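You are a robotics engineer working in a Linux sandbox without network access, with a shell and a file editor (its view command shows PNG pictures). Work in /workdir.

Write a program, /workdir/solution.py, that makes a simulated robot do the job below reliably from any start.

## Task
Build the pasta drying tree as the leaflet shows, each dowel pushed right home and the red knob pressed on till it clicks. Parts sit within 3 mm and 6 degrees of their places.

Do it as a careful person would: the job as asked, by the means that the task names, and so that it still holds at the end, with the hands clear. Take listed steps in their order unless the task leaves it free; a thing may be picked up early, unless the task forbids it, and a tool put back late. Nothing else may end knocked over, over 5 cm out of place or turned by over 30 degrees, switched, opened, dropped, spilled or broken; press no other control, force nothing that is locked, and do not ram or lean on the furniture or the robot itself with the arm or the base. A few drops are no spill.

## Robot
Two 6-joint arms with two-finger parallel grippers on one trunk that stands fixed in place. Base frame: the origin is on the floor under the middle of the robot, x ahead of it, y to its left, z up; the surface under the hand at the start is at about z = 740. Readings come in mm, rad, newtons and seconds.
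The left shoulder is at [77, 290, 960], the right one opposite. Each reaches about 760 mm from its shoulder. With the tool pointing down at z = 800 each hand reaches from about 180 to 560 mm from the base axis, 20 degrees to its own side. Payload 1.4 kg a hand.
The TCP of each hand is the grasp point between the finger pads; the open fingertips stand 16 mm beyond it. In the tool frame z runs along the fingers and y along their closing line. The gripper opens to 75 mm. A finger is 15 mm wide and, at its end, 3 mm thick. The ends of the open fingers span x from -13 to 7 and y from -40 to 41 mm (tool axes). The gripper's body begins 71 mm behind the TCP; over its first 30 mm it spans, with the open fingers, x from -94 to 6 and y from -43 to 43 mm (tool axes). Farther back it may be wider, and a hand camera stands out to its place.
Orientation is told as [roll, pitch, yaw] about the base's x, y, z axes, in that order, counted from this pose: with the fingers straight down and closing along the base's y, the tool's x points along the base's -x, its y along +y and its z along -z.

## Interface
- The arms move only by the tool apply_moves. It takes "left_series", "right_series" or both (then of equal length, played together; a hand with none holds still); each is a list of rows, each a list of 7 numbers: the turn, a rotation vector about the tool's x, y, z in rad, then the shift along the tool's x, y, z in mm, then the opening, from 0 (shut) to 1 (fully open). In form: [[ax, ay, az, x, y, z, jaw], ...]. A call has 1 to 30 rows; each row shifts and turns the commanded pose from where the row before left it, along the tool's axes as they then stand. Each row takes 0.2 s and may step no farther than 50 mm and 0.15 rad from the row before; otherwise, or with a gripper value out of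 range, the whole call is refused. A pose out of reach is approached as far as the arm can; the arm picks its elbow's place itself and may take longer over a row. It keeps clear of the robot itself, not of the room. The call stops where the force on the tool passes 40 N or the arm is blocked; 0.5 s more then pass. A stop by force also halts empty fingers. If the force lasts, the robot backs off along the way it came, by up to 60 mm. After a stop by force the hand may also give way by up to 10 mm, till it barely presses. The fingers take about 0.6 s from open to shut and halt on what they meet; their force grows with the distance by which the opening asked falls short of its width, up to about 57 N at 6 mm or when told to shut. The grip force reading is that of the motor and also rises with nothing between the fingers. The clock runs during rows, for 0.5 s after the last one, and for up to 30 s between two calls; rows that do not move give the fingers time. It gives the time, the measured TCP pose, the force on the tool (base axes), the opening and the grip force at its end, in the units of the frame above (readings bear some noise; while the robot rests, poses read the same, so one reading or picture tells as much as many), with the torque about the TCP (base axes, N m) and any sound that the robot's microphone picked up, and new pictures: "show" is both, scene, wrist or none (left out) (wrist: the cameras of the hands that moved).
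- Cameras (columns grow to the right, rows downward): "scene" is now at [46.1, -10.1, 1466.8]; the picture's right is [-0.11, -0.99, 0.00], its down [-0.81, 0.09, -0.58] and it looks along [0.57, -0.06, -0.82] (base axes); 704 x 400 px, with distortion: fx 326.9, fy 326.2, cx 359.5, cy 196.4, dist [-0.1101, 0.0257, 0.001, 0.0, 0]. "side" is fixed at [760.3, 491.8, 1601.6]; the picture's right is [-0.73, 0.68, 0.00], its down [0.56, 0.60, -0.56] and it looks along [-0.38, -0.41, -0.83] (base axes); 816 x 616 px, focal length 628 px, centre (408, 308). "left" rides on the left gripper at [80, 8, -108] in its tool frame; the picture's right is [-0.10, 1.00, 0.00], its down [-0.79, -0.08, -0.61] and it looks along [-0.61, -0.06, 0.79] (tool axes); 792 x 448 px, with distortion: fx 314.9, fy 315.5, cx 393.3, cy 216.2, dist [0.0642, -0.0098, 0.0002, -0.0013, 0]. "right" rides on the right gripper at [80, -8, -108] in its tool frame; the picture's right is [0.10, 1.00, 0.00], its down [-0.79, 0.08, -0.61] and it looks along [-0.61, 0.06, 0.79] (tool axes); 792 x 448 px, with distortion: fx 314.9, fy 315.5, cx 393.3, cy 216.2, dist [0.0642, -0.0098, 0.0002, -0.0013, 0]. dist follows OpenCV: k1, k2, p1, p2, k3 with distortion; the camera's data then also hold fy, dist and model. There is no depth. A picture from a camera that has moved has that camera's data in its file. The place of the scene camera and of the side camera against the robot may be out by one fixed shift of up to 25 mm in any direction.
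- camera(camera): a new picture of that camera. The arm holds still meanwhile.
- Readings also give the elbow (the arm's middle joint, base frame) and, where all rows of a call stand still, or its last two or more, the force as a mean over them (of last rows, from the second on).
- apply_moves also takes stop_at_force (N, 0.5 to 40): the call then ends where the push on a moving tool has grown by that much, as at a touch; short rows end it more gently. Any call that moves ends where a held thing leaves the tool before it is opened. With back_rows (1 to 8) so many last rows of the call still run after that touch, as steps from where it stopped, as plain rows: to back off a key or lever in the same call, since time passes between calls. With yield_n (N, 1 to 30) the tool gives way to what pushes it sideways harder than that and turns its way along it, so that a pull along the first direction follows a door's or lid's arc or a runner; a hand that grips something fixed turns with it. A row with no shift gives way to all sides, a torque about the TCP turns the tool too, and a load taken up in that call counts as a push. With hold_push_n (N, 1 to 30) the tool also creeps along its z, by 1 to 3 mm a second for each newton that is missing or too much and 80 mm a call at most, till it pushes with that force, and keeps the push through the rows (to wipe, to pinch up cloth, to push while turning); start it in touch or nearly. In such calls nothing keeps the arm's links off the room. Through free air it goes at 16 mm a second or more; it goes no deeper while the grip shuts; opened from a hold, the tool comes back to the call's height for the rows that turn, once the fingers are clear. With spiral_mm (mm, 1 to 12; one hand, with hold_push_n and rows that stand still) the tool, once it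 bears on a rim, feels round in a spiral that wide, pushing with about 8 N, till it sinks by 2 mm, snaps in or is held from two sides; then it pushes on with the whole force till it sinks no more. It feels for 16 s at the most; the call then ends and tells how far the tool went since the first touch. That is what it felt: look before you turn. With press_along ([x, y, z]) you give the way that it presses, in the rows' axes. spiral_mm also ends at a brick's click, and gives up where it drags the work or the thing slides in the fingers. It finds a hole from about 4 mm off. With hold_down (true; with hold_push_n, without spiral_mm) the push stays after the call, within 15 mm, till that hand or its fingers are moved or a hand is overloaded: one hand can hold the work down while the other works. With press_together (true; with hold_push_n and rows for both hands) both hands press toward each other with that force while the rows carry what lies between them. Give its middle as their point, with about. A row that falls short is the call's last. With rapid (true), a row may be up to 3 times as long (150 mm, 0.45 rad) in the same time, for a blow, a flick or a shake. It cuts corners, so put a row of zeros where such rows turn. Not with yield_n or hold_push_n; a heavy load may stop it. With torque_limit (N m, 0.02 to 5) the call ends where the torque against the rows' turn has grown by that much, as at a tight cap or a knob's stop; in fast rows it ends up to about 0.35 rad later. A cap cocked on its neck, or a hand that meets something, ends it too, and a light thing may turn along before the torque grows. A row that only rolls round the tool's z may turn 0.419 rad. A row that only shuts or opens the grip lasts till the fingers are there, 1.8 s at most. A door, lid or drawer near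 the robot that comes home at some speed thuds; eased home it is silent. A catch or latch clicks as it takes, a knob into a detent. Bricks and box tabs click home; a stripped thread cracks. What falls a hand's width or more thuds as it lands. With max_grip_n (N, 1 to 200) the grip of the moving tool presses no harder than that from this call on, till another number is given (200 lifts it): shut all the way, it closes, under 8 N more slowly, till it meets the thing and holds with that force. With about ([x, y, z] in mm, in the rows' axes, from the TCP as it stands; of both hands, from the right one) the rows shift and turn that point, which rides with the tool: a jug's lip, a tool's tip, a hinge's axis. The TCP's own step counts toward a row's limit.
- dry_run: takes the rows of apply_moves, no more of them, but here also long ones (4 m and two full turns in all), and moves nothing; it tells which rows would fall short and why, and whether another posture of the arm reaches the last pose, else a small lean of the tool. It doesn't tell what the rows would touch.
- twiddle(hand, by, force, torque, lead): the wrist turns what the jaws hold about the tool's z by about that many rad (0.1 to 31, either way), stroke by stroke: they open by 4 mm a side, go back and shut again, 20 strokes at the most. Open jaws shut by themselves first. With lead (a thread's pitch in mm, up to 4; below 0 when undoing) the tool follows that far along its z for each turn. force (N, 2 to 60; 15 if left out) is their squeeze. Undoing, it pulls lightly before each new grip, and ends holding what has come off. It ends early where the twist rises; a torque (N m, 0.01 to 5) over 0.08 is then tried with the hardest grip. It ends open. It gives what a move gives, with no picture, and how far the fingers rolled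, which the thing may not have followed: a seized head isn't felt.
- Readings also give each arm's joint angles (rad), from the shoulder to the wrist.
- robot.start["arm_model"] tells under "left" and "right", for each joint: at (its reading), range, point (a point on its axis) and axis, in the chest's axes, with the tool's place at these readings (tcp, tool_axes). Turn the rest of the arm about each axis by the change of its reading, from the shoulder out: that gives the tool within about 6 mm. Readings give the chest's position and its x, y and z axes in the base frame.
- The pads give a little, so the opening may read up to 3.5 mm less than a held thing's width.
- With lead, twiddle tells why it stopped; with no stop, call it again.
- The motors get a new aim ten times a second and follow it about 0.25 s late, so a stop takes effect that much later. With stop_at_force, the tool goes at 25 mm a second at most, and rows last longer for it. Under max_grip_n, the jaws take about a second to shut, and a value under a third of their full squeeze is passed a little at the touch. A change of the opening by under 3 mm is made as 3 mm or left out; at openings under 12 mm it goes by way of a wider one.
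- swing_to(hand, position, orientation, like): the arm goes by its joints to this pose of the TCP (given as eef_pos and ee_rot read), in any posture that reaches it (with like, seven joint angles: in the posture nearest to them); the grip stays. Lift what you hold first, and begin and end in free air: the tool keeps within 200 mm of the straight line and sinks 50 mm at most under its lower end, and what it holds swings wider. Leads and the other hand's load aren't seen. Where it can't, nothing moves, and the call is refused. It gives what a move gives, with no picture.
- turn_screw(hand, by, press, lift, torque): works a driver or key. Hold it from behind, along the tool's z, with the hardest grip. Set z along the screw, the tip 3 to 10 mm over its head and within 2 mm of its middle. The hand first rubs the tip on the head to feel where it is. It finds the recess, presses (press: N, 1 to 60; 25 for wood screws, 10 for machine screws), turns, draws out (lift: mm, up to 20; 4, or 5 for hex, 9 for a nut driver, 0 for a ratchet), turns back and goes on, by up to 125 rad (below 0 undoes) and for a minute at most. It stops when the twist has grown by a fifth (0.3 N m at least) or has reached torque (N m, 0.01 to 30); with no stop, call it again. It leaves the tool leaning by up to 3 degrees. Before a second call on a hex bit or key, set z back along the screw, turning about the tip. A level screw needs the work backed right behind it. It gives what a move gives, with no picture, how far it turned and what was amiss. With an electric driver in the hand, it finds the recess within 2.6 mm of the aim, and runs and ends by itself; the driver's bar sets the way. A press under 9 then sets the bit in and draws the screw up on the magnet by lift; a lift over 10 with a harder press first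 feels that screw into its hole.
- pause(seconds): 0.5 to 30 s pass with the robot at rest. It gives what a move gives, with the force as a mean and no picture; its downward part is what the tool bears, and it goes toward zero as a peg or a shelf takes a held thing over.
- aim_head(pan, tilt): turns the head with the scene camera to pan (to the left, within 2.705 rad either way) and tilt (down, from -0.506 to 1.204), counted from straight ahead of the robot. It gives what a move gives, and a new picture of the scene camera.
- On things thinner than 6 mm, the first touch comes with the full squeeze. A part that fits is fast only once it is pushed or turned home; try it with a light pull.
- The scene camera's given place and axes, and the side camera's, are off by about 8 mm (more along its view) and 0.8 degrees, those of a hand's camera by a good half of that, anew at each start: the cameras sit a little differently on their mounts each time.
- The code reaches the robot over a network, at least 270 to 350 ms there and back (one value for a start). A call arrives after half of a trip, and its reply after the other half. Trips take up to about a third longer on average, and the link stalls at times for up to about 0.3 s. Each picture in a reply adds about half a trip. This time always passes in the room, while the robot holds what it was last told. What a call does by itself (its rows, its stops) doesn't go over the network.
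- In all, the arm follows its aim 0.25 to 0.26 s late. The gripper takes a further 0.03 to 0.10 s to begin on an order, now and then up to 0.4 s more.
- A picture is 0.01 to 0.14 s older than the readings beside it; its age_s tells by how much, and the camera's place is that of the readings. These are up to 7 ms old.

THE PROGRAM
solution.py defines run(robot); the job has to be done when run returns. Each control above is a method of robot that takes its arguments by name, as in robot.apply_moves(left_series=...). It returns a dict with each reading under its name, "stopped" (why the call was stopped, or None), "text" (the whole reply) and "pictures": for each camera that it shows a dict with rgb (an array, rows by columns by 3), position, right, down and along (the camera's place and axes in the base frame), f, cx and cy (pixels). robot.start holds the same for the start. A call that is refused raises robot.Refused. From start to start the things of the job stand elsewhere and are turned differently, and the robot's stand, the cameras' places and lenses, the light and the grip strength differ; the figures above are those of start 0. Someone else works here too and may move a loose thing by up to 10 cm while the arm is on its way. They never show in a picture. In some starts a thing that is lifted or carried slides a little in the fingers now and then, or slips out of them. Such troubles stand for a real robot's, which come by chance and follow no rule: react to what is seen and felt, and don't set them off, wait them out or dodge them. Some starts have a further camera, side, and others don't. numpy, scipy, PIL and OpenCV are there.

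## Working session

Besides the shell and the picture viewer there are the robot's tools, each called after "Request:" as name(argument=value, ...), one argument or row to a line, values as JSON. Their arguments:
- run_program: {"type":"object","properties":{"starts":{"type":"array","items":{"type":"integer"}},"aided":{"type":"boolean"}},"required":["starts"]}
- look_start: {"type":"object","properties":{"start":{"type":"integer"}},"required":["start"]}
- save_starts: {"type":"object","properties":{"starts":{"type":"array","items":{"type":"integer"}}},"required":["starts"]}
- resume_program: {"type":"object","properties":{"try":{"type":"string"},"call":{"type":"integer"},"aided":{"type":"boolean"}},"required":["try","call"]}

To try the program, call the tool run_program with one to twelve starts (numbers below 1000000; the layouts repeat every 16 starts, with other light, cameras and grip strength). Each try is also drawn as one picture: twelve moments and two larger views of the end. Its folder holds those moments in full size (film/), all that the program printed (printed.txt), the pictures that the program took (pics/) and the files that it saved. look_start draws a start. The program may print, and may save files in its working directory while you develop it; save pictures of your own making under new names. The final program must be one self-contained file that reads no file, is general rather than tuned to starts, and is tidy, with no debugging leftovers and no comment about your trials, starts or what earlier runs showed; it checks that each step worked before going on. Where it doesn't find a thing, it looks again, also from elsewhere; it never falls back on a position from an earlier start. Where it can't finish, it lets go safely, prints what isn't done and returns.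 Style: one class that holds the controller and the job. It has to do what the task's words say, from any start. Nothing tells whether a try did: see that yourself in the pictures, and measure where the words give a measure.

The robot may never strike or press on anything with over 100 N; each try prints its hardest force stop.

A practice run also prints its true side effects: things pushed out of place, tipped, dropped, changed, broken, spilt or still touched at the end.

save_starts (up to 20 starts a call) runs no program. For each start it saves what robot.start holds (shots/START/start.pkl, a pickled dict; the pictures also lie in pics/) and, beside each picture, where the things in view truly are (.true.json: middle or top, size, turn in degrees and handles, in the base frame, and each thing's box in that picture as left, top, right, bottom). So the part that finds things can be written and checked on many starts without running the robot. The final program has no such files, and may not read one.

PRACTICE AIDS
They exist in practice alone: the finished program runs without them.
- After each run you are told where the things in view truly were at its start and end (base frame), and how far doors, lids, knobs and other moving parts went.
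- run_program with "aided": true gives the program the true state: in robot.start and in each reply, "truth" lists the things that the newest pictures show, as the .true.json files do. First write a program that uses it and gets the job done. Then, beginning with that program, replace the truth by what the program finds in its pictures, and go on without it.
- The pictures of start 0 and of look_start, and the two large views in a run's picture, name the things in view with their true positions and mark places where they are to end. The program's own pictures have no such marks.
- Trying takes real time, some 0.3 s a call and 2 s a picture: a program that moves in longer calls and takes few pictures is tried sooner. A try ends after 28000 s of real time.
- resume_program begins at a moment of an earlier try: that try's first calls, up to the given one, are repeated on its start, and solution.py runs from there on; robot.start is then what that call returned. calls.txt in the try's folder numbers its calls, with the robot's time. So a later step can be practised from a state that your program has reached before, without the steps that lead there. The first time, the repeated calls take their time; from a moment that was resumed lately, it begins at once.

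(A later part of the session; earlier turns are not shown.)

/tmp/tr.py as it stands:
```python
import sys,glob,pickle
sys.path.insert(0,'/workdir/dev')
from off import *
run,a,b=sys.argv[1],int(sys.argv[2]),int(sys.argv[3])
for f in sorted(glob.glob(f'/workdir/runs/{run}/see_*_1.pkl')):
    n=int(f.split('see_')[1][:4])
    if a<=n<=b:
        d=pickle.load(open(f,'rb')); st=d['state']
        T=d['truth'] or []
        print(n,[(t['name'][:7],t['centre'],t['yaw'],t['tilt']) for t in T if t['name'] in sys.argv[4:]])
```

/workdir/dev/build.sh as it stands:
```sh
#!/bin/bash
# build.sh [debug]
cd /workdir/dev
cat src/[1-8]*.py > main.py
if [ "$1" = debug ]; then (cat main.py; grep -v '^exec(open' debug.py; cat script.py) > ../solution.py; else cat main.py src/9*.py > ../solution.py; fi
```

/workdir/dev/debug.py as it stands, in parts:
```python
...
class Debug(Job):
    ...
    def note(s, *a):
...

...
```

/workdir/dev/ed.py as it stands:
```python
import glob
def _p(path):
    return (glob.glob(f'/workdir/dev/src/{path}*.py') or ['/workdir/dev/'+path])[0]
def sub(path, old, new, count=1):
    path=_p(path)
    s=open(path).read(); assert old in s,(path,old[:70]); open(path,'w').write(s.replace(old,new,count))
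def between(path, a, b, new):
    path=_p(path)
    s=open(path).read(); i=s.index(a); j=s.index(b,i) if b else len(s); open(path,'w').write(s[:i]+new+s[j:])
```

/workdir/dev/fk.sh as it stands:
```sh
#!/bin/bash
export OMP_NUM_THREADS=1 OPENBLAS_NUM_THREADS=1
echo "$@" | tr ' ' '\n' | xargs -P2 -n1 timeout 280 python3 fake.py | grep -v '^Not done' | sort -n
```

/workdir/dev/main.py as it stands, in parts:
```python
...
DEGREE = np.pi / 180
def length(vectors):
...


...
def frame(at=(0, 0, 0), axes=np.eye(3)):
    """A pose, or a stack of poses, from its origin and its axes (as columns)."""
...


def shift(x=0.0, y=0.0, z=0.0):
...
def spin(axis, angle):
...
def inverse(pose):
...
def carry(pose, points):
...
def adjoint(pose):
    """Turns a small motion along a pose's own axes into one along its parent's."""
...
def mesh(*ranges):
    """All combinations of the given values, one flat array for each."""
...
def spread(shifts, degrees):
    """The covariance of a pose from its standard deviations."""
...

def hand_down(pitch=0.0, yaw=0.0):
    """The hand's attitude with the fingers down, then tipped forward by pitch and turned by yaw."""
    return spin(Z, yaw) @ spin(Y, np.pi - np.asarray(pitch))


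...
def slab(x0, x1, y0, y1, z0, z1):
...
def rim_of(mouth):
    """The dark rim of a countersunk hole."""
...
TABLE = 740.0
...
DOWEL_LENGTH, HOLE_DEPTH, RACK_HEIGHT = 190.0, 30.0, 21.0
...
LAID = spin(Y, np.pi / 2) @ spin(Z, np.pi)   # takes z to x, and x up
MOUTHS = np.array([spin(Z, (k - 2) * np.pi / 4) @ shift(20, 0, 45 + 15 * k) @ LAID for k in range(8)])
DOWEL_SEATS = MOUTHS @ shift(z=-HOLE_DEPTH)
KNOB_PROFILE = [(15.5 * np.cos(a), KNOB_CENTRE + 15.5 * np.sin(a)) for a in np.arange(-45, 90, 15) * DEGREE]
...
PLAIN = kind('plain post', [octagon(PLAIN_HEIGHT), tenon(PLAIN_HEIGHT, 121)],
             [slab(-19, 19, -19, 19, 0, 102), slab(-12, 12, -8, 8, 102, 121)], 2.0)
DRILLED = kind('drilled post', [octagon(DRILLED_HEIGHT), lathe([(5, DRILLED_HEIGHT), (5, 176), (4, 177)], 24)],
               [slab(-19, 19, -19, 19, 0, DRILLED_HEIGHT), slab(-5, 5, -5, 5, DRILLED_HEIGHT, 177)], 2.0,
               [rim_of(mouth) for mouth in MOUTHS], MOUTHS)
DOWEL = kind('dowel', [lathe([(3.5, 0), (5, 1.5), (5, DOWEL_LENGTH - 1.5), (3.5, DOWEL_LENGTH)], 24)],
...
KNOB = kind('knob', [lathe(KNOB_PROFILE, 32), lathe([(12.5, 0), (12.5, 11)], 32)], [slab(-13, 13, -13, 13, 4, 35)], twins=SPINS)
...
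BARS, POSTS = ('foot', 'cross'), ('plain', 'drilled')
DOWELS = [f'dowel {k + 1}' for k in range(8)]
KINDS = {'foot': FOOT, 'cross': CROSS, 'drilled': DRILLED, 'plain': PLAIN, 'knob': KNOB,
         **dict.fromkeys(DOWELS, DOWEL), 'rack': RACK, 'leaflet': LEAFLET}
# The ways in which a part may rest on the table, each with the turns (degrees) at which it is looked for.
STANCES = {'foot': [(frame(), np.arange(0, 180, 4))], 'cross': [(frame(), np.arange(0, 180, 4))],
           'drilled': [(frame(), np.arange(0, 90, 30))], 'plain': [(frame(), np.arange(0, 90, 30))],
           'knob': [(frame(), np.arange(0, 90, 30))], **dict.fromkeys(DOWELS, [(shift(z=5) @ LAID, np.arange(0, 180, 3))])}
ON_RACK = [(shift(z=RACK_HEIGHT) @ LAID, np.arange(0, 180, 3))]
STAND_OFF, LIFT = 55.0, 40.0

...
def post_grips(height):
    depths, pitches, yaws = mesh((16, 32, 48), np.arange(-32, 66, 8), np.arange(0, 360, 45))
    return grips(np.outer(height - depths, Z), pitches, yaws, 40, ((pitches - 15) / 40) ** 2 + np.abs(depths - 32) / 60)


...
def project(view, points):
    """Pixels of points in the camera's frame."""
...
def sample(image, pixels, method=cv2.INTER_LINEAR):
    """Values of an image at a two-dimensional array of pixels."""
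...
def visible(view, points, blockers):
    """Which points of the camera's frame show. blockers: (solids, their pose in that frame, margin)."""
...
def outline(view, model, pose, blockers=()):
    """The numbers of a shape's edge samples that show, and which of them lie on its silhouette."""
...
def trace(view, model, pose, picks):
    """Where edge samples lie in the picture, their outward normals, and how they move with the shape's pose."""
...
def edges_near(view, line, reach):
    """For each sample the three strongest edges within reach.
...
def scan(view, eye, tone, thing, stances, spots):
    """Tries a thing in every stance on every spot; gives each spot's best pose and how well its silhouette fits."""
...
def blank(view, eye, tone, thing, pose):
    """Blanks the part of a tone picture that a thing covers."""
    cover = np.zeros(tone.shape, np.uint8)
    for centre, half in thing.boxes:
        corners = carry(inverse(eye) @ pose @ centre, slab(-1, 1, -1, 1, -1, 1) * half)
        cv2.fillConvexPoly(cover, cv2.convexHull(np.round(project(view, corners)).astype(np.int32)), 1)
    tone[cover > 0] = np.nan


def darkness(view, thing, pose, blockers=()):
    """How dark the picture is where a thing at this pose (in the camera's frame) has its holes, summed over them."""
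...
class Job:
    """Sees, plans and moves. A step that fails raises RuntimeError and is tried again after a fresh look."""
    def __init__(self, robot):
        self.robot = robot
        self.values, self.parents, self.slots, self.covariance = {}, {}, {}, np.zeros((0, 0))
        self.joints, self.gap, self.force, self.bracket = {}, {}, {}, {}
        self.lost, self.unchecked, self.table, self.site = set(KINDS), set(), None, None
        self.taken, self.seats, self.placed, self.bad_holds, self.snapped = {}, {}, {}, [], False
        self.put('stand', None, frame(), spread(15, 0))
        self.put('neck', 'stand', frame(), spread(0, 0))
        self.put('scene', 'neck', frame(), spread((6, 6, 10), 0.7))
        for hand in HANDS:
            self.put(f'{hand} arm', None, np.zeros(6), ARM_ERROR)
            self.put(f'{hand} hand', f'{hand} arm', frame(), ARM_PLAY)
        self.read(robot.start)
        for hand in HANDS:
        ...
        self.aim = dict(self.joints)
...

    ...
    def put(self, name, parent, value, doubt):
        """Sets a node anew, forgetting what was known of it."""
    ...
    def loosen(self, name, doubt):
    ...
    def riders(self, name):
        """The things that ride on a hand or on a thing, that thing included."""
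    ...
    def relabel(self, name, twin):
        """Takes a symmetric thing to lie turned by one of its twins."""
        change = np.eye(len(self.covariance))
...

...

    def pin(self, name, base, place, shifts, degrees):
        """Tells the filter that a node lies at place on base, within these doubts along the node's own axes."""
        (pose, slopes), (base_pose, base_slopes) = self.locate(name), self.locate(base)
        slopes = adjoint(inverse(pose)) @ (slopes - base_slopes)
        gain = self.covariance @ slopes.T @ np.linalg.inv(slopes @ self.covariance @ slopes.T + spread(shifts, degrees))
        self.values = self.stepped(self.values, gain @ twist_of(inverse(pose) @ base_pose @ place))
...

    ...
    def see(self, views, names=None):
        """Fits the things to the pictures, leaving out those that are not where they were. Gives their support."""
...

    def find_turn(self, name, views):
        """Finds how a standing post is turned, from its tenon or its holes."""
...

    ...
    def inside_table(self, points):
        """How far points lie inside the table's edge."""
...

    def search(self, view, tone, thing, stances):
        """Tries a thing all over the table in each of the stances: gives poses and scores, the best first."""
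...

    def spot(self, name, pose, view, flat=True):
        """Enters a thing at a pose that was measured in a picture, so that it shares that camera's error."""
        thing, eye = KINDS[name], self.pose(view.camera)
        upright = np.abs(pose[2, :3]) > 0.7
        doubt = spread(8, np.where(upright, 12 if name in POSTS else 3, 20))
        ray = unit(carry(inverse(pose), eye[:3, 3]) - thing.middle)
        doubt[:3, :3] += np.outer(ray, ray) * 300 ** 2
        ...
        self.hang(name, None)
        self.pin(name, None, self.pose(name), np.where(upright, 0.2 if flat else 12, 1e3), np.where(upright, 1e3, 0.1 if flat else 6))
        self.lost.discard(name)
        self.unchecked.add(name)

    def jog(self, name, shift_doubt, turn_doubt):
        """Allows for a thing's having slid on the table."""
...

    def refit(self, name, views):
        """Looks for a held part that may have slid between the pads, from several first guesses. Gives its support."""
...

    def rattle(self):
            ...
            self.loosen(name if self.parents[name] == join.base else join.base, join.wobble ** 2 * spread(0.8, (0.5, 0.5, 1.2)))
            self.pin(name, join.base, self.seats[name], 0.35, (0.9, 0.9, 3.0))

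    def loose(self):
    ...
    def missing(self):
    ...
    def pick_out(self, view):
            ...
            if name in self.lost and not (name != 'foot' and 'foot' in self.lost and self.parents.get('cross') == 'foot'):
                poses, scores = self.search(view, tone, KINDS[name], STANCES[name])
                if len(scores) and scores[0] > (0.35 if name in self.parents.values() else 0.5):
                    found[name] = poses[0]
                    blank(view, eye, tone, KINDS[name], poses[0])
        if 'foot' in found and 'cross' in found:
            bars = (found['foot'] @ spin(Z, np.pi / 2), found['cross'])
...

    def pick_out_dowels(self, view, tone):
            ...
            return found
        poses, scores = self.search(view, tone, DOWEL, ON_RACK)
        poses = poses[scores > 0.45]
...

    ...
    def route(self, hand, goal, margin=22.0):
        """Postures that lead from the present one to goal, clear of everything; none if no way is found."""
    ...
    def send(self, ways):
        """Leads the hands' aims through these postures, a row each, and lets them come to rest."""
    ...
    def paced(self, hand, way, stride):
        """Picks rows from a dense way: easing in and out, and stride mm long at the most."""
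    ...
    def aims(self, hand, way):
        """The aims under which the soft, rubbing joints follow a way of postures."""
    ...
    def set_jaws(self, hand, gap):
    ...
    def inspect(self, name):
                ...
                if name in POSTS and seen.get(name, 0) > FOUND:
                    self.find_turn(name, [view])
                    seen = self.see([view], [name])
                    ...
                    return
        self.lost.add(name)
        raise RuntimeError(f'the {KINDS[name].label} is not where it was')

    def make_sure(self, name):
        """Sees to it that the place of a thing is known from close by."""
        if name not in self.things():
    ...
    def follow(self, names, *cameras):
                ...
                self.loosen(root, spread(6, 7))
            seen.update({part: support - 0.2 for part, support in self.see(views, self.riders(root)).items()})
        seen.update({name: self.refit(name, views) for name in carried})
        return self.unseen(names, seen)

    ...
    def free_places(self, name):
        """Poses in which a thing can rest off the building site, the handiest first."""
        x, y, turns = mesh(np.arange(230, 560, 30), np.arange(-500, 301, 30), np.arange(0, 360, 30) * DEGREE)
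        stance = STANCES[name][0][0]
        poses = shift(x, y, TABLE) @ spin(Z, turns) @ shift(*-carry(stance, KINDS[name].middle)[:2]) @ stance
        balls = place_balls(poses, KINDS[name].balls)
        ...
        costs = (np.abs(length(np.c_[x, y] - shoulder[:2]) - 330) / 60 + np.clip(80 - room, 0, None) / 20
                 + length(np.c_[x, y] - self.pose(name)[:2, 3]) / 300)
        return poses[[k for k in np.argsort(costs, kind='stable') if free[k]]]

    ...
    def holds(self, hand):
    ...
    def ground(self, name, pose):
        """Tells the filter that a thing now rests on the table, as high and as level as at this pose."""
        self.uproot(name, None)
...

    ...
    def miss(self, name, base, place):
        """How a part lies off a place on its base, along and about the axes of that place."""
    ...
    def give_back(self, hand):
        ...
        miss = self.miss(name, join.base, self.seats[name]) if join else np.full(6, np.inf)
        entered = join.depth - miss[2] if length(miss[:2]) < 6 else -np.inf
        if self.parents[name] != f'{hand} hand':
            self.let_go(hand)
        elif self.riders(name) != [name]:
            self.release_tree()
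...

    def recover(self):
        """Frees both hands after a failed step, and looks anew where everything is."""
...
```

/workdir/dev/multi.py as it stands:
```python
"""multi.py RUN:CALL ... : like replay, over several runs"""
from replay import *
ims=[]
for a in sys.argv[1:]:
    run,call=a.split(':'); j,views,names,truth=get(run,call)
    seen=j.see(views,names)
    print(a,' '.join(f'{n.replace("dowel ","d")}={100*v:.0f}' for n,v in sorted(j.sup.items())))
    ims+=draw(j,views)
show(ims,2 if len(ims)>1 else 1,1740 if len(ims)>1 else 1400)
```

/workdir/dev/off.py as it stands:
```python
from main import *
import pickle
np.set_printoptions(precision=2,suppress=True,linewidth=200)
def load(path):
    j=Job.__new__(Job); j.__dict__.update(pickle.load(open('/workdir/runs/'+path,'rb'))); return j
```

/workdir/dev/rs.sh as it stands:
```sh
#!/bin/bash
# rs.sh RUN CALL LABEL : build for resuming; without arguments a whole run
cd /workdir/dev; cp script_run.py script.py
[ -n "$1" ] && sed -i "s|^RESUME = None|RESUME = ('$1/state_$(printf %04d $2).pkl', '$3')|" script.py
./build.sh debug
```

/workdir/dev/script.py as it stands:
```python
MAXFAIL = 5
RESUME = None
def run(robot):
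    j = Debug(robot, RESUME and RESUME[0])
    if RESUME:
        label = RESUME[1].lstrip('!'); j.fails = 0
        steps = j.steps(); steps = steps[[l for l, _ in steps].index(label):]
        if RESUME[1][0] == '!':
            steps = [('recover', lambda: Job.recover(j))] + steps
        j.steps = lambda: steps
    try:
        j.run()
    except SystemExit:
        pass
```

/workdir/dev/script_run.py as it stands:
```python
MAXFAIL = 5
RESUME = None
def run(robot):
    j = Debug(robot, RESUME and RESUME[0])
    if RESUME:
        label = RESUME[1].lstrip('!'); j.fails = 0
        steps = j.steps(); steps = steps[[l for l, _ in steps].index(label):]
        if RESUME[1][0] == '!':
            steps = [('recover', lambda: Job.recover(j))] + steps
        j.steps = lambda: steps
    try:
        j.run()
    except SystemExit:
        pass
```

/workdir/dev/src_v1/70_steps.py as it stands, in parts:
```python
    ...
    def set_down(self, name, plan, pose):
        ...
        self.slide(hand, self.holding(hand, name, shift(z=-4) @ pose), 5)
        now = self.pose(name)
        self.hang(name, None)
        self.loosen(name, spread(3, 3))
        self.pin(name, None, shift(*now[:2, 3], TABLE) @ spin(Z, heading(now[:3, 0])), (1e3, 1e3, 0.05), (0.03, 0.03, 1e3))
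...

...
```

```bash
cd /workdir/dev && python3 /tmp/tr.py 037_start15 20 800 'top knob' | awk '{k=$0; sub(/^[0-9]+ /,"",k); if (k!=p) print; p=k}' | head -30; python3 multi.py 037_start15:764 037_start15:769_1 037_start15:769_2 037_start15:771; grep -n 'knob' ../runs/037_start15/notes.txt | head -30 | cut -c1-200
```

```text
21 [('top kno', [309.0, -200.0, 758.0], 113.0, 0)]
63 [('top kno', [308.0, -200.0, 798.0], 113.0, 0)]
66 [('top kno', [348.0, -433.0, 799.0], 68.0, 1)]
70 [('top kno', [347.0, -439.0, 759.0], 67.0, 1)]
73 [('top kno', [347.0, -439.0, 758.0], 67.0, 0)]
769 [('top kno', [425.0, -435.0, 758.0], 62.0, 0)]
797 [('top kno', [422.0, -434.0, 796.0], 62.0, 0)]
037_start15:764 cross=38 d1=100 d2=76 d3=81 d4=92 d6=88 d7=97 d8=68 drilled=92 foot=96 knob=89 plain=94
037_start15:769_1 knob=26
037_start15:769_2 knob=86
037_start15:771 knob=64
22:[24 58s] see l knob=99  0.6s
41:[53 119s] see r cross=94 d1=100 d5=99 d6=100 d7=99 d8=100 drilled=100 foot=96 knob=100 plain=96  0.9s
42:[53 119s] GRIP knob right p10 [-1.  0. 26.] cost 0.2
43:[56 125s] see r cross=100 drilled=67 knob=100 plain=88  0.3s
44:[58 127s] see r cross=100 drilled=100 knob=100 plain=85  0.5s
48:[63 134s] refit knob 1.00 merit 70 75 0.8s
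50:[66 141s] refit knob 1.00 merit 72 74 0.7s
52:[70 147s] refit knob 1.00 merit 68 73 0.4s
53:[73 152s] see r knob=100 plain=100  0.4s
81:[121 248s] see lr drilled=54 foot=100 knob=96 plain=99  0.4s
84:[124 251s] see lr drilled=63 foot=98 knob=86 plain=99  1.1s
89:[128 256s] see lr drilled=74 foot=89 knob=98 plain=95  0.6s
94:[131 262s] see lr drilled=80 foot=85 knob=98 plain=99  1.5s
99:[134 268s] see lr drilled=86 foot=93 knob=97 plain=99  0.3s
104:[140 279s] see lr cross=100 drilled=82 foot=97 knob=98 plain=99  1.0s
112:[146 296s] see r knob=100 plain=98  0.3s
113:[148 298s] see r knob=100 plain=99  0.9s
116:[152 304s] see r knob=100  0.2s
118:[156 316s] see lr cross=97 d2=100 d3=100 drilled=91 foot=97 knob=66  0.5s
121:[159 320s] see lr cross=97 d2=99 d3=100 drilled=92 foot=97 knob=76  2.0s
126:[163 325s] see lr cross=97 d2=97 drilled=89 foot=100 knob=77  1.9s
131:[166 329s] see lr cross=97 d2=97 drilled=90 foot=97 knob=75  0.5s
136:[169 332s] see lr cross=97 d2=100 drilled=89 foot=99 knob=92  0.6s
141:[172 335s] see lr cross=97 d2=100 drilled=89 foot=97 knob=71  1.7s
146:[175 338s] see lr cross=98 d2=97 drilled=89 foot=97 knob=79  1.4s
151:[178 342s] see lr cross=98 d2=85 drilled=88 foot=97 knob=84  0.9s
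156:[184 351s] see lr cross=97 d2=100 drilled=93 foot=100 knob=81 plain=94  0.7s
172:[203 394s] see lr d5=100 d6=100 d7=100 d8=96 knob=99 plain=96  0.4s
175:[206 401s] see lr d2=96 d5=100 d6=98 d7=97 d8=100 knob=99 plain=99  0.6s
178:[209 408s] see lr d6=100 d7=100 d8=98 knob=99 plain=96  0.5s
```

View /tmp/m.png

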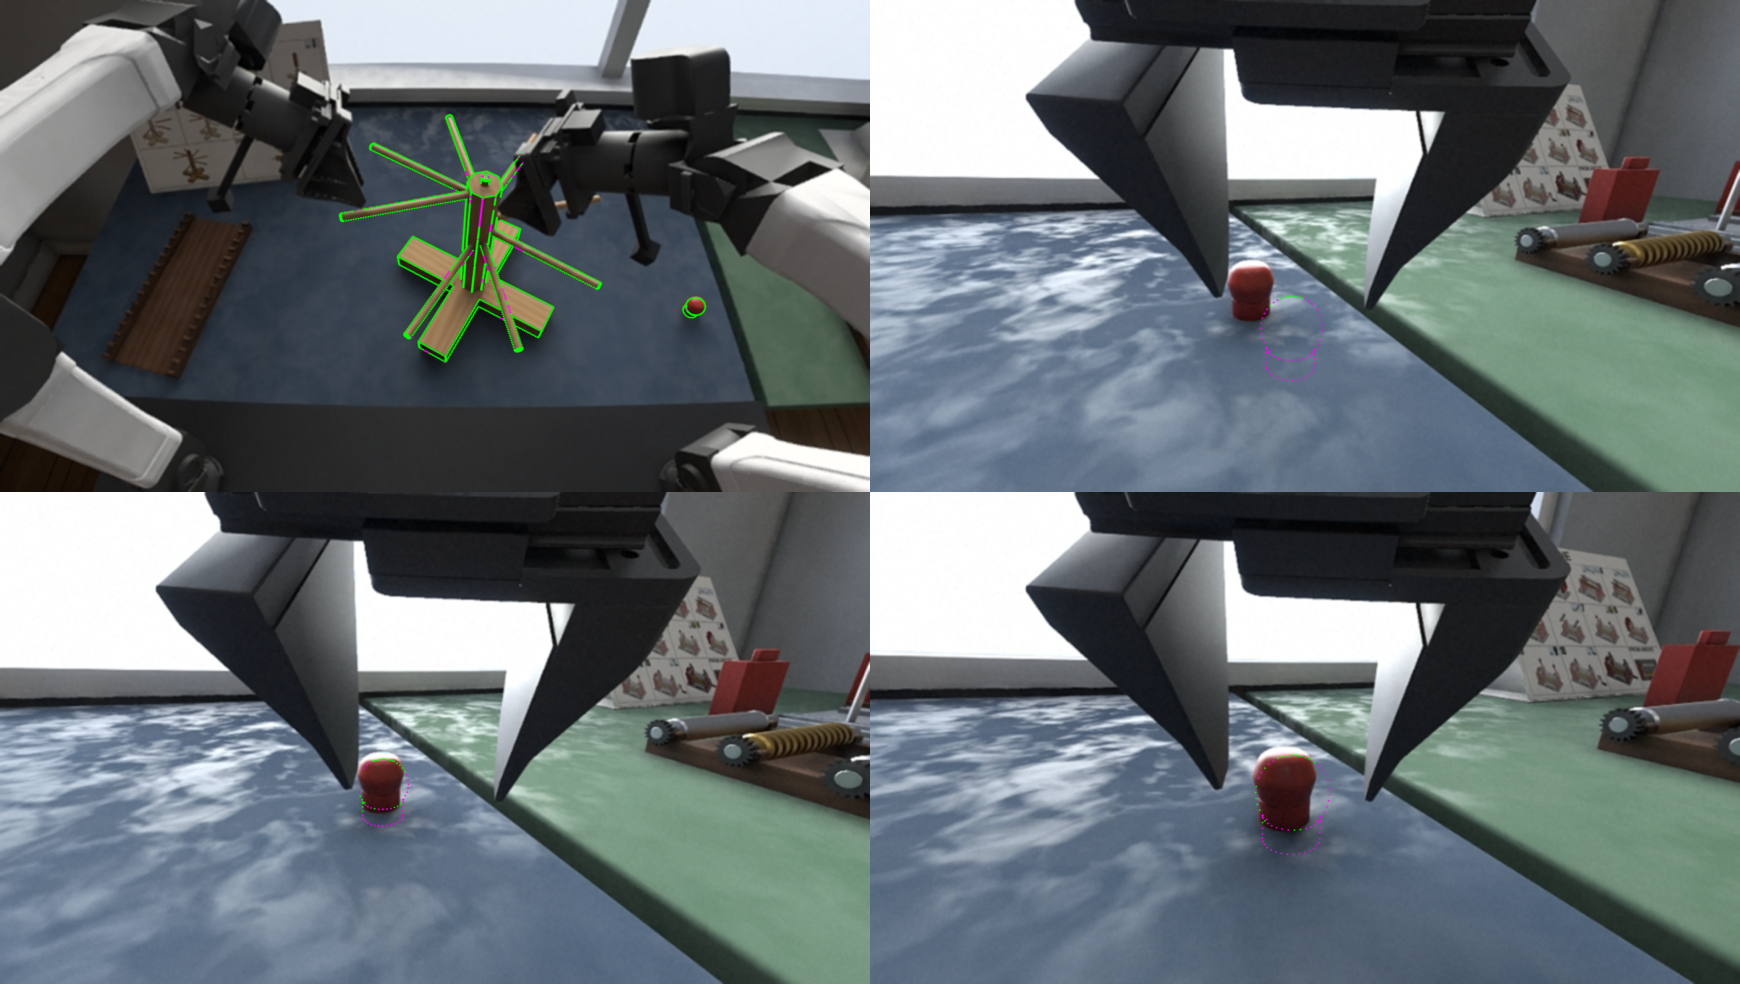

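```bash
cd /workdir/dev && rm -rf src_v4 && cp -r src src_v4 && python3 - <<'EOF'
from ed import *
sub('10','''def hand_down(''','''def level_spread(pose, shifts, degrees):
    """The covariance of a pose from its standard deviations along and about the base's axes."""
    turn = adjoint(frame(axes=pose[:3, :3].T))
    return turn @ spread(shifts, degrees) @ turn.T


def hand_down(''')
sub('40','''cv2.convexHull(np.round(project(view, corners)).astype(np.int32)), 1)''','''cv2.convexHull(project(view, corners).clip(-5000, 5000).round().astype(np.int32)), 1)''')
# pins take a covariance
sub('50','''    def pin(self, name, base, place, shifts, degrees):
        """Tells the filter that a node lies at place on base, within these doubts along the node's own axes."""''','''    def pin(self, name, base, place, doubt):
        """Tells the filter that a node lies at place on base, within this doubt."""''')
sub('50','slopes.T + spread(shifts, degrees))','slopes.T + doubt)')
sub('55','''        upright = np.abs(pose[2, :3]) > 0.7
        doubt = spread(8, np.where(upright, 12 if name in POSTS else 3, 20))
''','''        doubt = level_spread(pose, 8, (20, 20, 12 if name in POSTS and pose[2, 2] > 0.5 else 3))
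''')
sub('55','''        self.pin(name, None, self.pose(name), np.where(upright, 0.2 if flat else 12, 1e3), np.where(upright, 1e3, 0.1 if flat else 6))
''','''        self.rest(name, self.pose(name), 0.2 if flat else 12)
''')
between('55','    def jog(','    def refit(','''    def rest(self, name, pose, doubt):
        """Tells the filter that a thing lies as high and as level as at this pose."""
        self.pin(name, None, pose, level_spread(pose, (1e3, 1e3, doubt), (doubt / 2, doubt / 2, 1e3)))

    def jog(self, name, shift_doubt, turn_doubt):
        """Allows for a thing's having slid on the table."""
        self.loosen(name, level_spread(self.pose(name), (shift_doubt, shift_doubt, 0), (0, 0, turn_doubt)))

''')
sub('55','self.seats[name], 0.35, (0.9, 0.9, 3.0))','self.seats[name], spread(0.35, (0.9, 0.9, 3.0)))')
sub('75','''        upright = np.abs(pose[2, :3]) > 0.7
        self.pin(name, None, pose, np.where(upright, 0.05, 1e3), np.where(upright, 1e3, 0.03))
''','''        self.rest(name, pose, 0.05)
''')
sub('75','Tells the filter that a thing now rests on the table, as high and as level as at this pose.','Tells the filter that a thing now rests on the table, as it would at this pose.')
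# a big jump is no proof
sub('70','''            seen.update({part: support - 0.2 for part, support in self.see(views, self.riders(root)).items()})
''','''            before, again = self.pose(root), self.see(views, self.riders(root))
            jump = length((self.pose(root) - before)[:3, 3])
            seen.update({part: support - max(0.2, jump / 60) for part, support in again.items()})
''')
# fallen posts
between('30',"# The ways in which a part may rest","STAND_OFF, LIFT",'''# Ways in which a part may rest, each with the turns (degrees) at which it is looked for.
FLAT = (frame(), np.arange(0, 180, 4))
STANDING = (frame(), np.arange(0, 90, 30))
TOPPLED = (shift(z=20) @ LAID, np.arange(0, 180, 4))
ON_RACK = (shift(z=RACK_HEIGHT) @ LAID, np.arange(0, 180, 3))
''')
sub('30','''             [slab(-19, 19, -19, 19, 0, 102), slab(-12, 12, -8, 8, 102, 121)], 2.0)''','''             [slab(-19, 19, -19, 19, 0, 102), slab(-12, 12, -8, 8, 102, 121)], 2.0, pits=[MORTISE])''')
sub('30','[rim_of(mouth) for mouth in MOUTHS], MOUTHS)','[rim_of(mouth) for mouth in MOUTHS], [MORTISE, *MOUTHS])')
sub('30','DOWEL_SEATS = ','MORTISE = spin(X, np.pi)\nDOWEL_SEATS = ')
sub('30','mesh((16, 32, 48), np.arange(-32, 66, 8), np.arange(0, 360, 45))','mesh((16, 32, 48), (-88, -72, *range(-32, 66, 8), 88), np.arange(0, 360, 45))')
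between('55','    def search(','    def spot(','''    def search(self, view, tone, thing, stance, turns):
        """Tries a thing in one stance all over the table: gives poses and scores, the best first."""
        eye, middle = self.pose(view.camera), carry(stance, thing.middle)
        x, y = np.meshgrid(np.arange(100, 1000, thing.pitch), np.arange(-850, 850, thing.pitch))
        cells = np.stack([x, y, np.full(x.shape, TABLE)], -1)
        points = carry(inverse(eye), cells + middle[2] * Z)
        pixels = project(view, points)
        red, green, blue = np.moveaxis(np.log(sample(cv2.blur(view.image, (3, 3)), pixels) + 5), -1, 0)
        likely = red - green > 0.55 if thing is KNOB else red - blue > 0.2
        leaflet = [blocker for name, blocker in self.blockers(view.camera).items() if name == 'leaflet']
        shown = visible(view, points.reshape(-1, 3), leaflet).reshape(likely.shape)
        spots = cells[likely & shown & np.isfinite(sample(tone, pixels)) & (self.inside_table(cells) > -15)]
        turned = spin(Z, turns * DEGREE) @ shift(*-middle[:2]) @ stance
        found = [scan(view, eye, tone, thing, turned, spots[first:first + 500]) for first in range(0, len(spots), 500)]
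        poses, scores = (np.concatenate(part) for part in zip((frame()[None], [-1]), *found))
        order = np.argsort(-scores)
        return poses[order], scores[order]

    def best_place(self, view, tone, name):
        """Where a picture most likely shows a lost part, if anywhere. A post may have fallen over."""
        stances = [(FLAT if name in BARS else STANDING, 0.0)] + ([(TOPPLED, self.toppled[name])] if name in POSTS else [])
        found = [(*self.search(view, tone, KINDS[name], *stance), bonus) for stance, bonus in stances]
        least = 0.35 if name in self.parents.values() else 0.5
        found = [(scores[0] + bonus, poses[0]) for poses, scores, bonus in found if scores[0] > least]
        return max(found, key=lambda entry: entry[0], default=(0, None))[1]

''')
sub('55','''                poses, scores = self.search(view, tone, KINDS[name], STANCES[name])
                if len(scores) and scores[0] > (0.35 if name in self.parents.values() else 0.5):
                    found[name] = poses[0]
                    blank(view, eye, tone, KINDS[name], poses[0])
''','''                pose = self.best_place(view, tone, name)
                if pose is not None:
                    found[name] = pose
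                    blank(view, eye, tone, KINDS[name], pose)
''')
sub('55','DOWEL, ON_RACK)','DOWEL, *ON_RACK)')
sub('50',"        self.put('stand', None","        self.toppled = dict.fromkeys(KINDS, -0.4)   # how much likelier a part lies than stands\n        self.put('stand', None")
between('50','    def find_turn(',None,'''    def find_turn(self, name, view):
        """Finds from its tenon or its holes how a post is turned, and which way round it lies if it has fallen over."""
        thing, turns = KINDS[name], spin(Z, np.arange(0, 360, 4) * DEGREE)
        if self.pose(name)[2, 2] < 0.5:
            flips, shifts, rolls = mesh((0, np.pi), np.arange(-30, 31, 2), np.arange(0, 360, 45) * DEGREE)
            turns = frame(thing.middle) @ spin(X, flips) @ shift(z=shifts) @ spin(Z, rolls) @ frame(-thing.middle)
        blockers = [blocker for other, blocker in self.blockers(view.camera).items() if other != name]
        scores = np.zeros(len(turns))
        for k, pose in enumerate(inverse(self.pose(view.camera)) @ self.pose(name) @ turns):
            picks, _ = outline(view, thing.fine, pose, blockers)
            if len(picks):
                offsets, trust, _ = edges_near(view, trace(view, thing.fine, pose, picks), 2)
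                scores[k] = np.mean((trust / (1 + offsets ** 2)).max(1)) + 0.1 * darkness(view, thing, pose, blockers)
        self.relabel(name, turns[np.argmax(scores)])
        self.jog(name, 1, 3)

''')
sub('50','"""Takes a symmetric thing to lie turned by one of its twins."""','"""Takes a thing to lie turned in a way that leaves its outline as it is."""')
sub('70','self.find_turn(name, [view])','self.find_turn(name, view)')
sub('70','''        self.lost.add(name)
        raise RuntimeError(f'the {KINDS[name].label} is not where it was')

    def make_sure''','''        self.lost.add(name)
        self.toppled[name] += 0.15 if self.pose(name)[2, 2] > 0.5 else -0.25
        raise RuntimeError(f'the {KINDS[name].label} is not where it was')

    def make_sure''')
sub('75','''        stance = STANCES[name][0][0]
''','''        now = self.pose(name)
        stance = shift(z=5) @ LAID if name in DOWELS else shift(z=-TABLE) @ now
''')
sub('75','''        """Poses in which a thing can rest off the building site, the handiest first."""''','''        """Poses in which a thing can rest off the building site: first those that are handy and far from the table's edge."""''')
sub('75','''                 + length(np.c_[x, y] - self.pose(name)[:2, 3]) / 300)''','''                 + np.clip(170 - self.inside_table(np.c_[x, y]), 0, None) / 35 + length(np.c_[x, y] - now[:2, 3]) / 300)''')
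sub('85','''        entered = join.depth - miss[2] if length(miss[:2]) < 6 else -np.inf
''','''        entered = join.depth - miss[2] if length(miss[:2]) < 6 else -np.inf
        if not self.holds(hand):
            self.toppled[name] = 0.1
''')
EOF
./build.sh debug; grep -n 'STANCES\|upright' main.py debug.py fake.py survey_test.py; cat survey_test.py; cat fake.py; ls ../shots
```

```text
import sys,json,pickle,time
from main import *
np.set_printoptions(precision=0,suppress=True,linewidth=200)
TRUE = {'pegged foot bar': 'foot', 'cross bar': 'cross', 'plain post': 'plain', 'drilled post': 'drilled', 'top knob': 'knob'}
for s in (map(int,sys.argv[1:]) if sys.argv[1:] else range(16)):
    st=pickle.load(open(f'/workdir/shots/{s}/start.pkl','rb')); T=json.load(open(f'/workdir/shots/{s}/pics/000_scene.true.json'))
    T=T if isinstance(T,list) else T.get('things',T)
    t=time.time(); j=Job(Box(start=st)); v=view_of('scene',st['pictures']['scene']); j.values['neck']=v.given
    j.find_table(v); j.pick_out(v); out=[]
    for x in T:
        n=TRUE.get(x['name'])
        if n in j.things():
            e=length((j.pose(n)[:2,3]-x['centre'][:2]))
            if e>35: out.append(f'{n} off {e:.0f}')
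    print(s,'lost',sorted(j.lost),out,f'{time.time()-t:.0f}s')
"""planning-only simulation with perfect knowledge"""
import sys,time,traceback
from off import *
from lay import truth
TRUE = {'pegged foot bar': 'foot', 'cross bar': 'cross', 'plain post': 'plain', 'drilled post': 'drilled', 'top knob': 'knob','dowel rest':'rack'}
class Fake(Job):
    def __init__(s,n,seed=None):
        start=pickle.load(open(f'/workdir/shots/{n}/start.pkl','rb'))
        super().__init__(Box(start=start)); s.n=n; s.log=[]; s.rng=np.random.default_rng(seed or 0); s.seed=seed
        k=0; T=truth(n)
        for t in T:
            name=TRUE.get(t['name']); P=shift(*t['centre'][:2],TABLE)@spin(Z,t['yaw']*DEGREE)
            if t['name']=='dowel': name=DOWELS[k]; k+=1; P=P@shift(-95,0,21)@LAID
            if name: s.put(name,None,P,spread(1,1)); s.lost.discard(name)
        x0=min(t['centre'][0] for t in T)-60; s.table=ConvexHull([(x0,-600),(x0,600),(x0+700,600),(x0+700,-600)]).equations
        R=s.pose('rack'); s.put('leaflet',None,shift(R[0,3]+215,R[1,3]-30,TABLE),spread(1,1)); s.lost.discard('leaflet')
        if seed:
            for h in HANDS: s.values[h+' arm']=s.rng.normal(0,1.5*DEGREE,6)
    def scene_view(s,start):
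        v=view_of('scene',start['pictures']['scene']); s.values['neck']=v.given; return v
    def get_ready(s):
        for h in HANDS: s.park(h)
    def send(s,ways,**o):
        for h,w in ways.items():
            s.aim[h]=w[-1]; s.joints[h]=w[-1]-s.trim[h]
            s.gap[h]=s.jaw[h] if h not in s.taken or s.jaw[h]>0 else s.taken[h].plan.width-1
        return {'text':''}
    def nudge(s,h,p,t=0): s.slide(h,p)
    def confirm(s,*a): pass
    def loosen(s,*a): pass
    def pin(s,*a): pass
    def is_home(s,*a): return True
    def ground(s,name,pose): s.uproot(name,None); s.values[name]=pose
    def survey(s): pass
    def glance(s): pass
    def follow(s,*a): return []
    def inspect(s,name): s.unchecked.discard(name)
    def watch(s,*a,**k):
        ok=super().watch(*a,**k)
        if not ok: s.log.append('NOWATCH')
        return ok
    def enter(s,hand,name,join): s.slide(hand,s.holding(hand,s.pose(join.base)@s.seats[name]@shift(z=join.depth-4)))
    def feel(s,*a): return 0
    def press(s,hand,name,join):
        s.slide(hand,s.holding(hand,s.pose(join.base)@s.seats[name])); s.joints[hand]=s.posture(hand,s.holding(hand,s.pose(join.base)@s.seats[name])); s.hang(name,join.base); return 10
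    def take_hold(s,name,plan):
        g=plan.grip; 
        if name in DOWELS: d=f'p{np.degrees(np.arcsin(-g[2,2])):.0f}@{g[2,3]:.0f}'
        else: d=f'p{np.degrees(np.arccos(-g[2,2])):.0f}'
        s.log.append(f'{name.replace("dowel ","d")}:{plan.hand[0]}{d}c{plan.cost:.1f}' if not (name=='drilled' and s.parents[name]) else f'T{d}')
        super().take_hold(name,plan)
    def tow(s,name):
        P=s.pose(name); s.log.append('TOW '+name); super().tow(name); s.lost.discard(name)
        s.values[name]=shift(-25,0,0)@P@spin(Z,0.6*(1 if max(HANDS,key=lambda h:s.pose(h+' hand')[0,3])=='left' else -1))
    def attempt(s,label,step):
        try: step(); return True
        except RuntimeError as e:
            s.log.append(f'FAIL {label}: {e}'); s.tb=traceback.format_exc(); return False
if __name__=='__main__':
    for n in map(int,sys.argv[1:]):
        t=time.time(); j=Fake(n%16,n//16); 
        try: j.run()
        except Exception: j.log.append(traceback.format_exc()[-100:].replace('\n',' '))
        print(n,j.site,f'{time.time()-t:.0f}s',' '.join(j.log),flush=True)
0
1
10
11
12
13
14
15
2
20
29
3
36
4
45
5
6
7
8
9
```

```bash
cd /workdir/dev && python3 survey_test.py 2>&1 | tail -16; cat > script_drop.py <<'EOF'
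MAXFAIL = 12
RESUME = None
DROPS = ('plain', 'drilled', 'dowel')
LAST = 'dowel 2'


class Dropper(Debug):
    def travel(s, hand, goal):
        name = s.taken[hand].name.split()[0] if hand in s.taken else None
        done = s.__dict__.setdefault('drops', [])
        if name in DROPS and name not in done:
            done.append(name)
            share = np.random.default_rng(int(abs(s.joints[hand][0]) * 1e6)).uniform(0.1, 0.8)
            corners = [s.joints[hand], *s.route(hand, goal)]
            way = s.paced(hand, s.aims(hand, np.linspace(corners[0], corners[1], 30)[1:]), 38)[:26]
            k, real = int(share * len(way)), s.robot.robot
            class Open:
                def apply_moves(_, **series):
                    for row in series[f'{hand}_series'][k:]:
                        row[6] = min(1, (s.gap[hand] + 10) / 75)
                    return real.apply_moves(**series)
            s.robot.robot = Open()
            try:
                s.send({hand: way[:k + 3]})
            finally:
                s.robot.robot = real
            s.set_jaws(hand, 0.0)
            s.note('DROP', name, s.pose(f'{hand} hand')[:3, 3].round(), s.gap[hand])
            raise RuntimeError('test drop')
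        super().travel(hand, goal)

    def survey(s):
        super().survey()
        s.note('LYING', [(t['name'], t['centre'], t['yaw'], t['tilt']) for t in s.robot.truth or []
                         if t['name'] != 'dowel' and t['tilt'] > 5 or t['name'] == 'dowel' and abs(t['centre'][2] - 761) > 1.5],
               [(n, carry(s.pose(n), KINDS[n].middle).round(), s.pose(n)[:3, 2].round(2)) for n in s.loose() if n in s.unchecked and (
                   n in POSTS and s.pose(n)[2, 2] < 0.5 or n in DOWELS and s.pose(n)[2, 3] < 757)], s.missing())


def run(robot):
    j = Dropper(robot, RESUME and RESUME[0])
    steps = j.steps(); labels = [l for l, _ in steps]
    steps = steps[:labels.index(LAST) + 1]
    if RESUME:
        label = RESUME[1].lstrip('!'); j.fails = 0
        steps = steps[labels.index(label):]
        if RESUME[1][0] == '!':
            steps = [('recover', lambda: Job.recover(j))] + steps
    j.steps = lambda: steps
    try:
        j.run()
    except SystemExit:
        pass
EOF
sed -i 's|cp script_run.py script.py|cp ${S:-script_run}.py script.py|' rs.sh; S=script_drop ./rs.sh; ./fk.sh 3 11 15 9; rm -rf ../runs/036_*
```

```text
0 lost ['dowel 3', 'dowel 4', 'dowel 5', 'dowel 6', 'dowel 7', 'dowel 8', 'rack'] ['plain off 585', 'drilled off 151'] 2s
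1 lost ['cross', 'dowel 7', 'dowel 8', 'drilled', 'rack'] [] 6s
2 lost ['cross', 'dowel 1', 'dowel 2', 'dowel 5', 'dowel 6', 'dowel 7', 'dowel 8', 'foot', 'rack'] [] 3s
3 lost ['dowel 7', 'dowel 8', 'rack'] ['foot off 124', 'cross off 119', 'drilled off 451'] 6s
4 lost [] [] 8s
5 lost ['cross', 'dowel 6', 'dowel 7', 'dowel 8', 'rack'] ['foot off 421', 'plain off 175', 'drilled off 230'] 5s
6 lost ['cross', 'dowel 7', 'dowel 8', 'plain', 'rack'] ['drilled off 421'] 6s
7 lost ['cross', 'dowel 1', 'dowel 2', 'dowel 3', 'dowel 5', 'dowel 7', 'dowel 8', 'rack'] [] 3s
8 lost [] [] 9s
9 lost ['cross', 'dowel 5', 'dowel 6', 'dowel 7', 'dowel 8', 'plain', 'rack'] ['drilled off 330'] 5s
10 lost ['cross', 'dowel 1', 'dowel 2', 'dowel 3', 'dowel 4', 'dowel 5', 'dowel 6', 'dowel 7', 'dowel 8', 'foot', 'rack'] [] 4s
11 lost ['cross', 'dowel 6', 'dowel 7', 'dowel 8', 'knob', 'rack'] ['foot off 277'] 4s
12 lost ['cross', 'knob'] [] 6s
13 lost [] [] 6s
14 lost ['dowel 4', 'dowel 5', 'dowel 6', 'dowel 7', 'dowel 8', 'knob', 'rack'] ['plain off 613', 'drilled off 611'] 3s
15 lost ['dowel 5', 'dowel 6', 'dowel 7', 'dowel 8', 'knob', 'rack'] ['foot off 216', 'cross off 500', 'plain off 531'] 6s
3 [430. -60.] 20s knob:rp25c0.2 foot:rp22c1.0 cross:rp10c2.1 plain:rp8c0.4 drilled:rp32c0.3 Tp68 Tp68 d1:lp45@129c4.5 Tp68 d2:lp50@129c4.4 Tp68 d3:lp40@138c4.5 Tp68 d4:lp50@129c8.3 d4:lp50@139c3.1 Tp68 d5:lp40@128c9.1 d5:lp50@139c3.1 Tp68 d6:lp25@137c12.5 d6:lp50@139c3.1 Tp68 d7:lp15@136c13.1 d7:lp50@139c3.1 Tp68 d8:lp15@136c12.7 d8:lp50@139c3.1 knob:rp35c0.2
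9 [440. -60.] 28s drilled:rp40c0.5 plain:rp16c0.3 knob:rp25c0.2 foot:lp14c0.4 TOW cross cross:rp40c4.3 plain:rp8c0.5 drilled:rp32c0.9 Tp68 Tp68 d1:lp50@129c4.4 Tp68 d2:lp50@129c4.4 Tp68 d3:lp50@129c4.4 Tp68 d4:lp50@129c4.4 Tp68 d5:lp50@129c4.4 Tp68 d6:lp45@139c4.4 Tp68 d7:lp50@129c8.3 d7:lp50@139c3.2 Tp68 d8:lp50@129c8.9 d8:lp50@129c3.4 knob:rp35c0.2
11 [390. -60.] 20s plain:rp16c0.3 knob:rp25c0.2 foot:rp22c1.2 cross:rp0c1.9 plain:rp16c0.3 drilled:rp48c2.0 Tp60 Tp68 Tp68 d1:lp50@129c4.1 Tp68 d2:lp45@139c4.1 Tp68 d3:lp50@129c4.1 Tp68 d4:lp50@129c4.2 Tp68 d5:lp50@129c4.2 Tp68 d6:lp50@129c4.3 Tp68 d7:lp50@129c4.3 Tp68 d8:lp50@129c4.4 knob:rp35c0.2
15 [400. -60.] 26s plain:rp16c0.3 knob:rp5c0.3 foot:rp30c1.4 cross:lp20c1.9 plain:rp8c0.4 drilled:rp24c1.1 Tp68 Tp68 Tp68 Tp68 d1:lp30@128c4.8 Tp68 d2:lp40@138c4.1 Tp68 d3:lp50@129c3.9 Tp68 d4:lp50@129c4.0 Tp68 d5:lp50@129c4.1 Tp68 d6:lp50@129c4.2 Tp68 d7:lp50@129c4.2 Tp68 d8:lp50@129c4.2 knob:rp35c0.2
```

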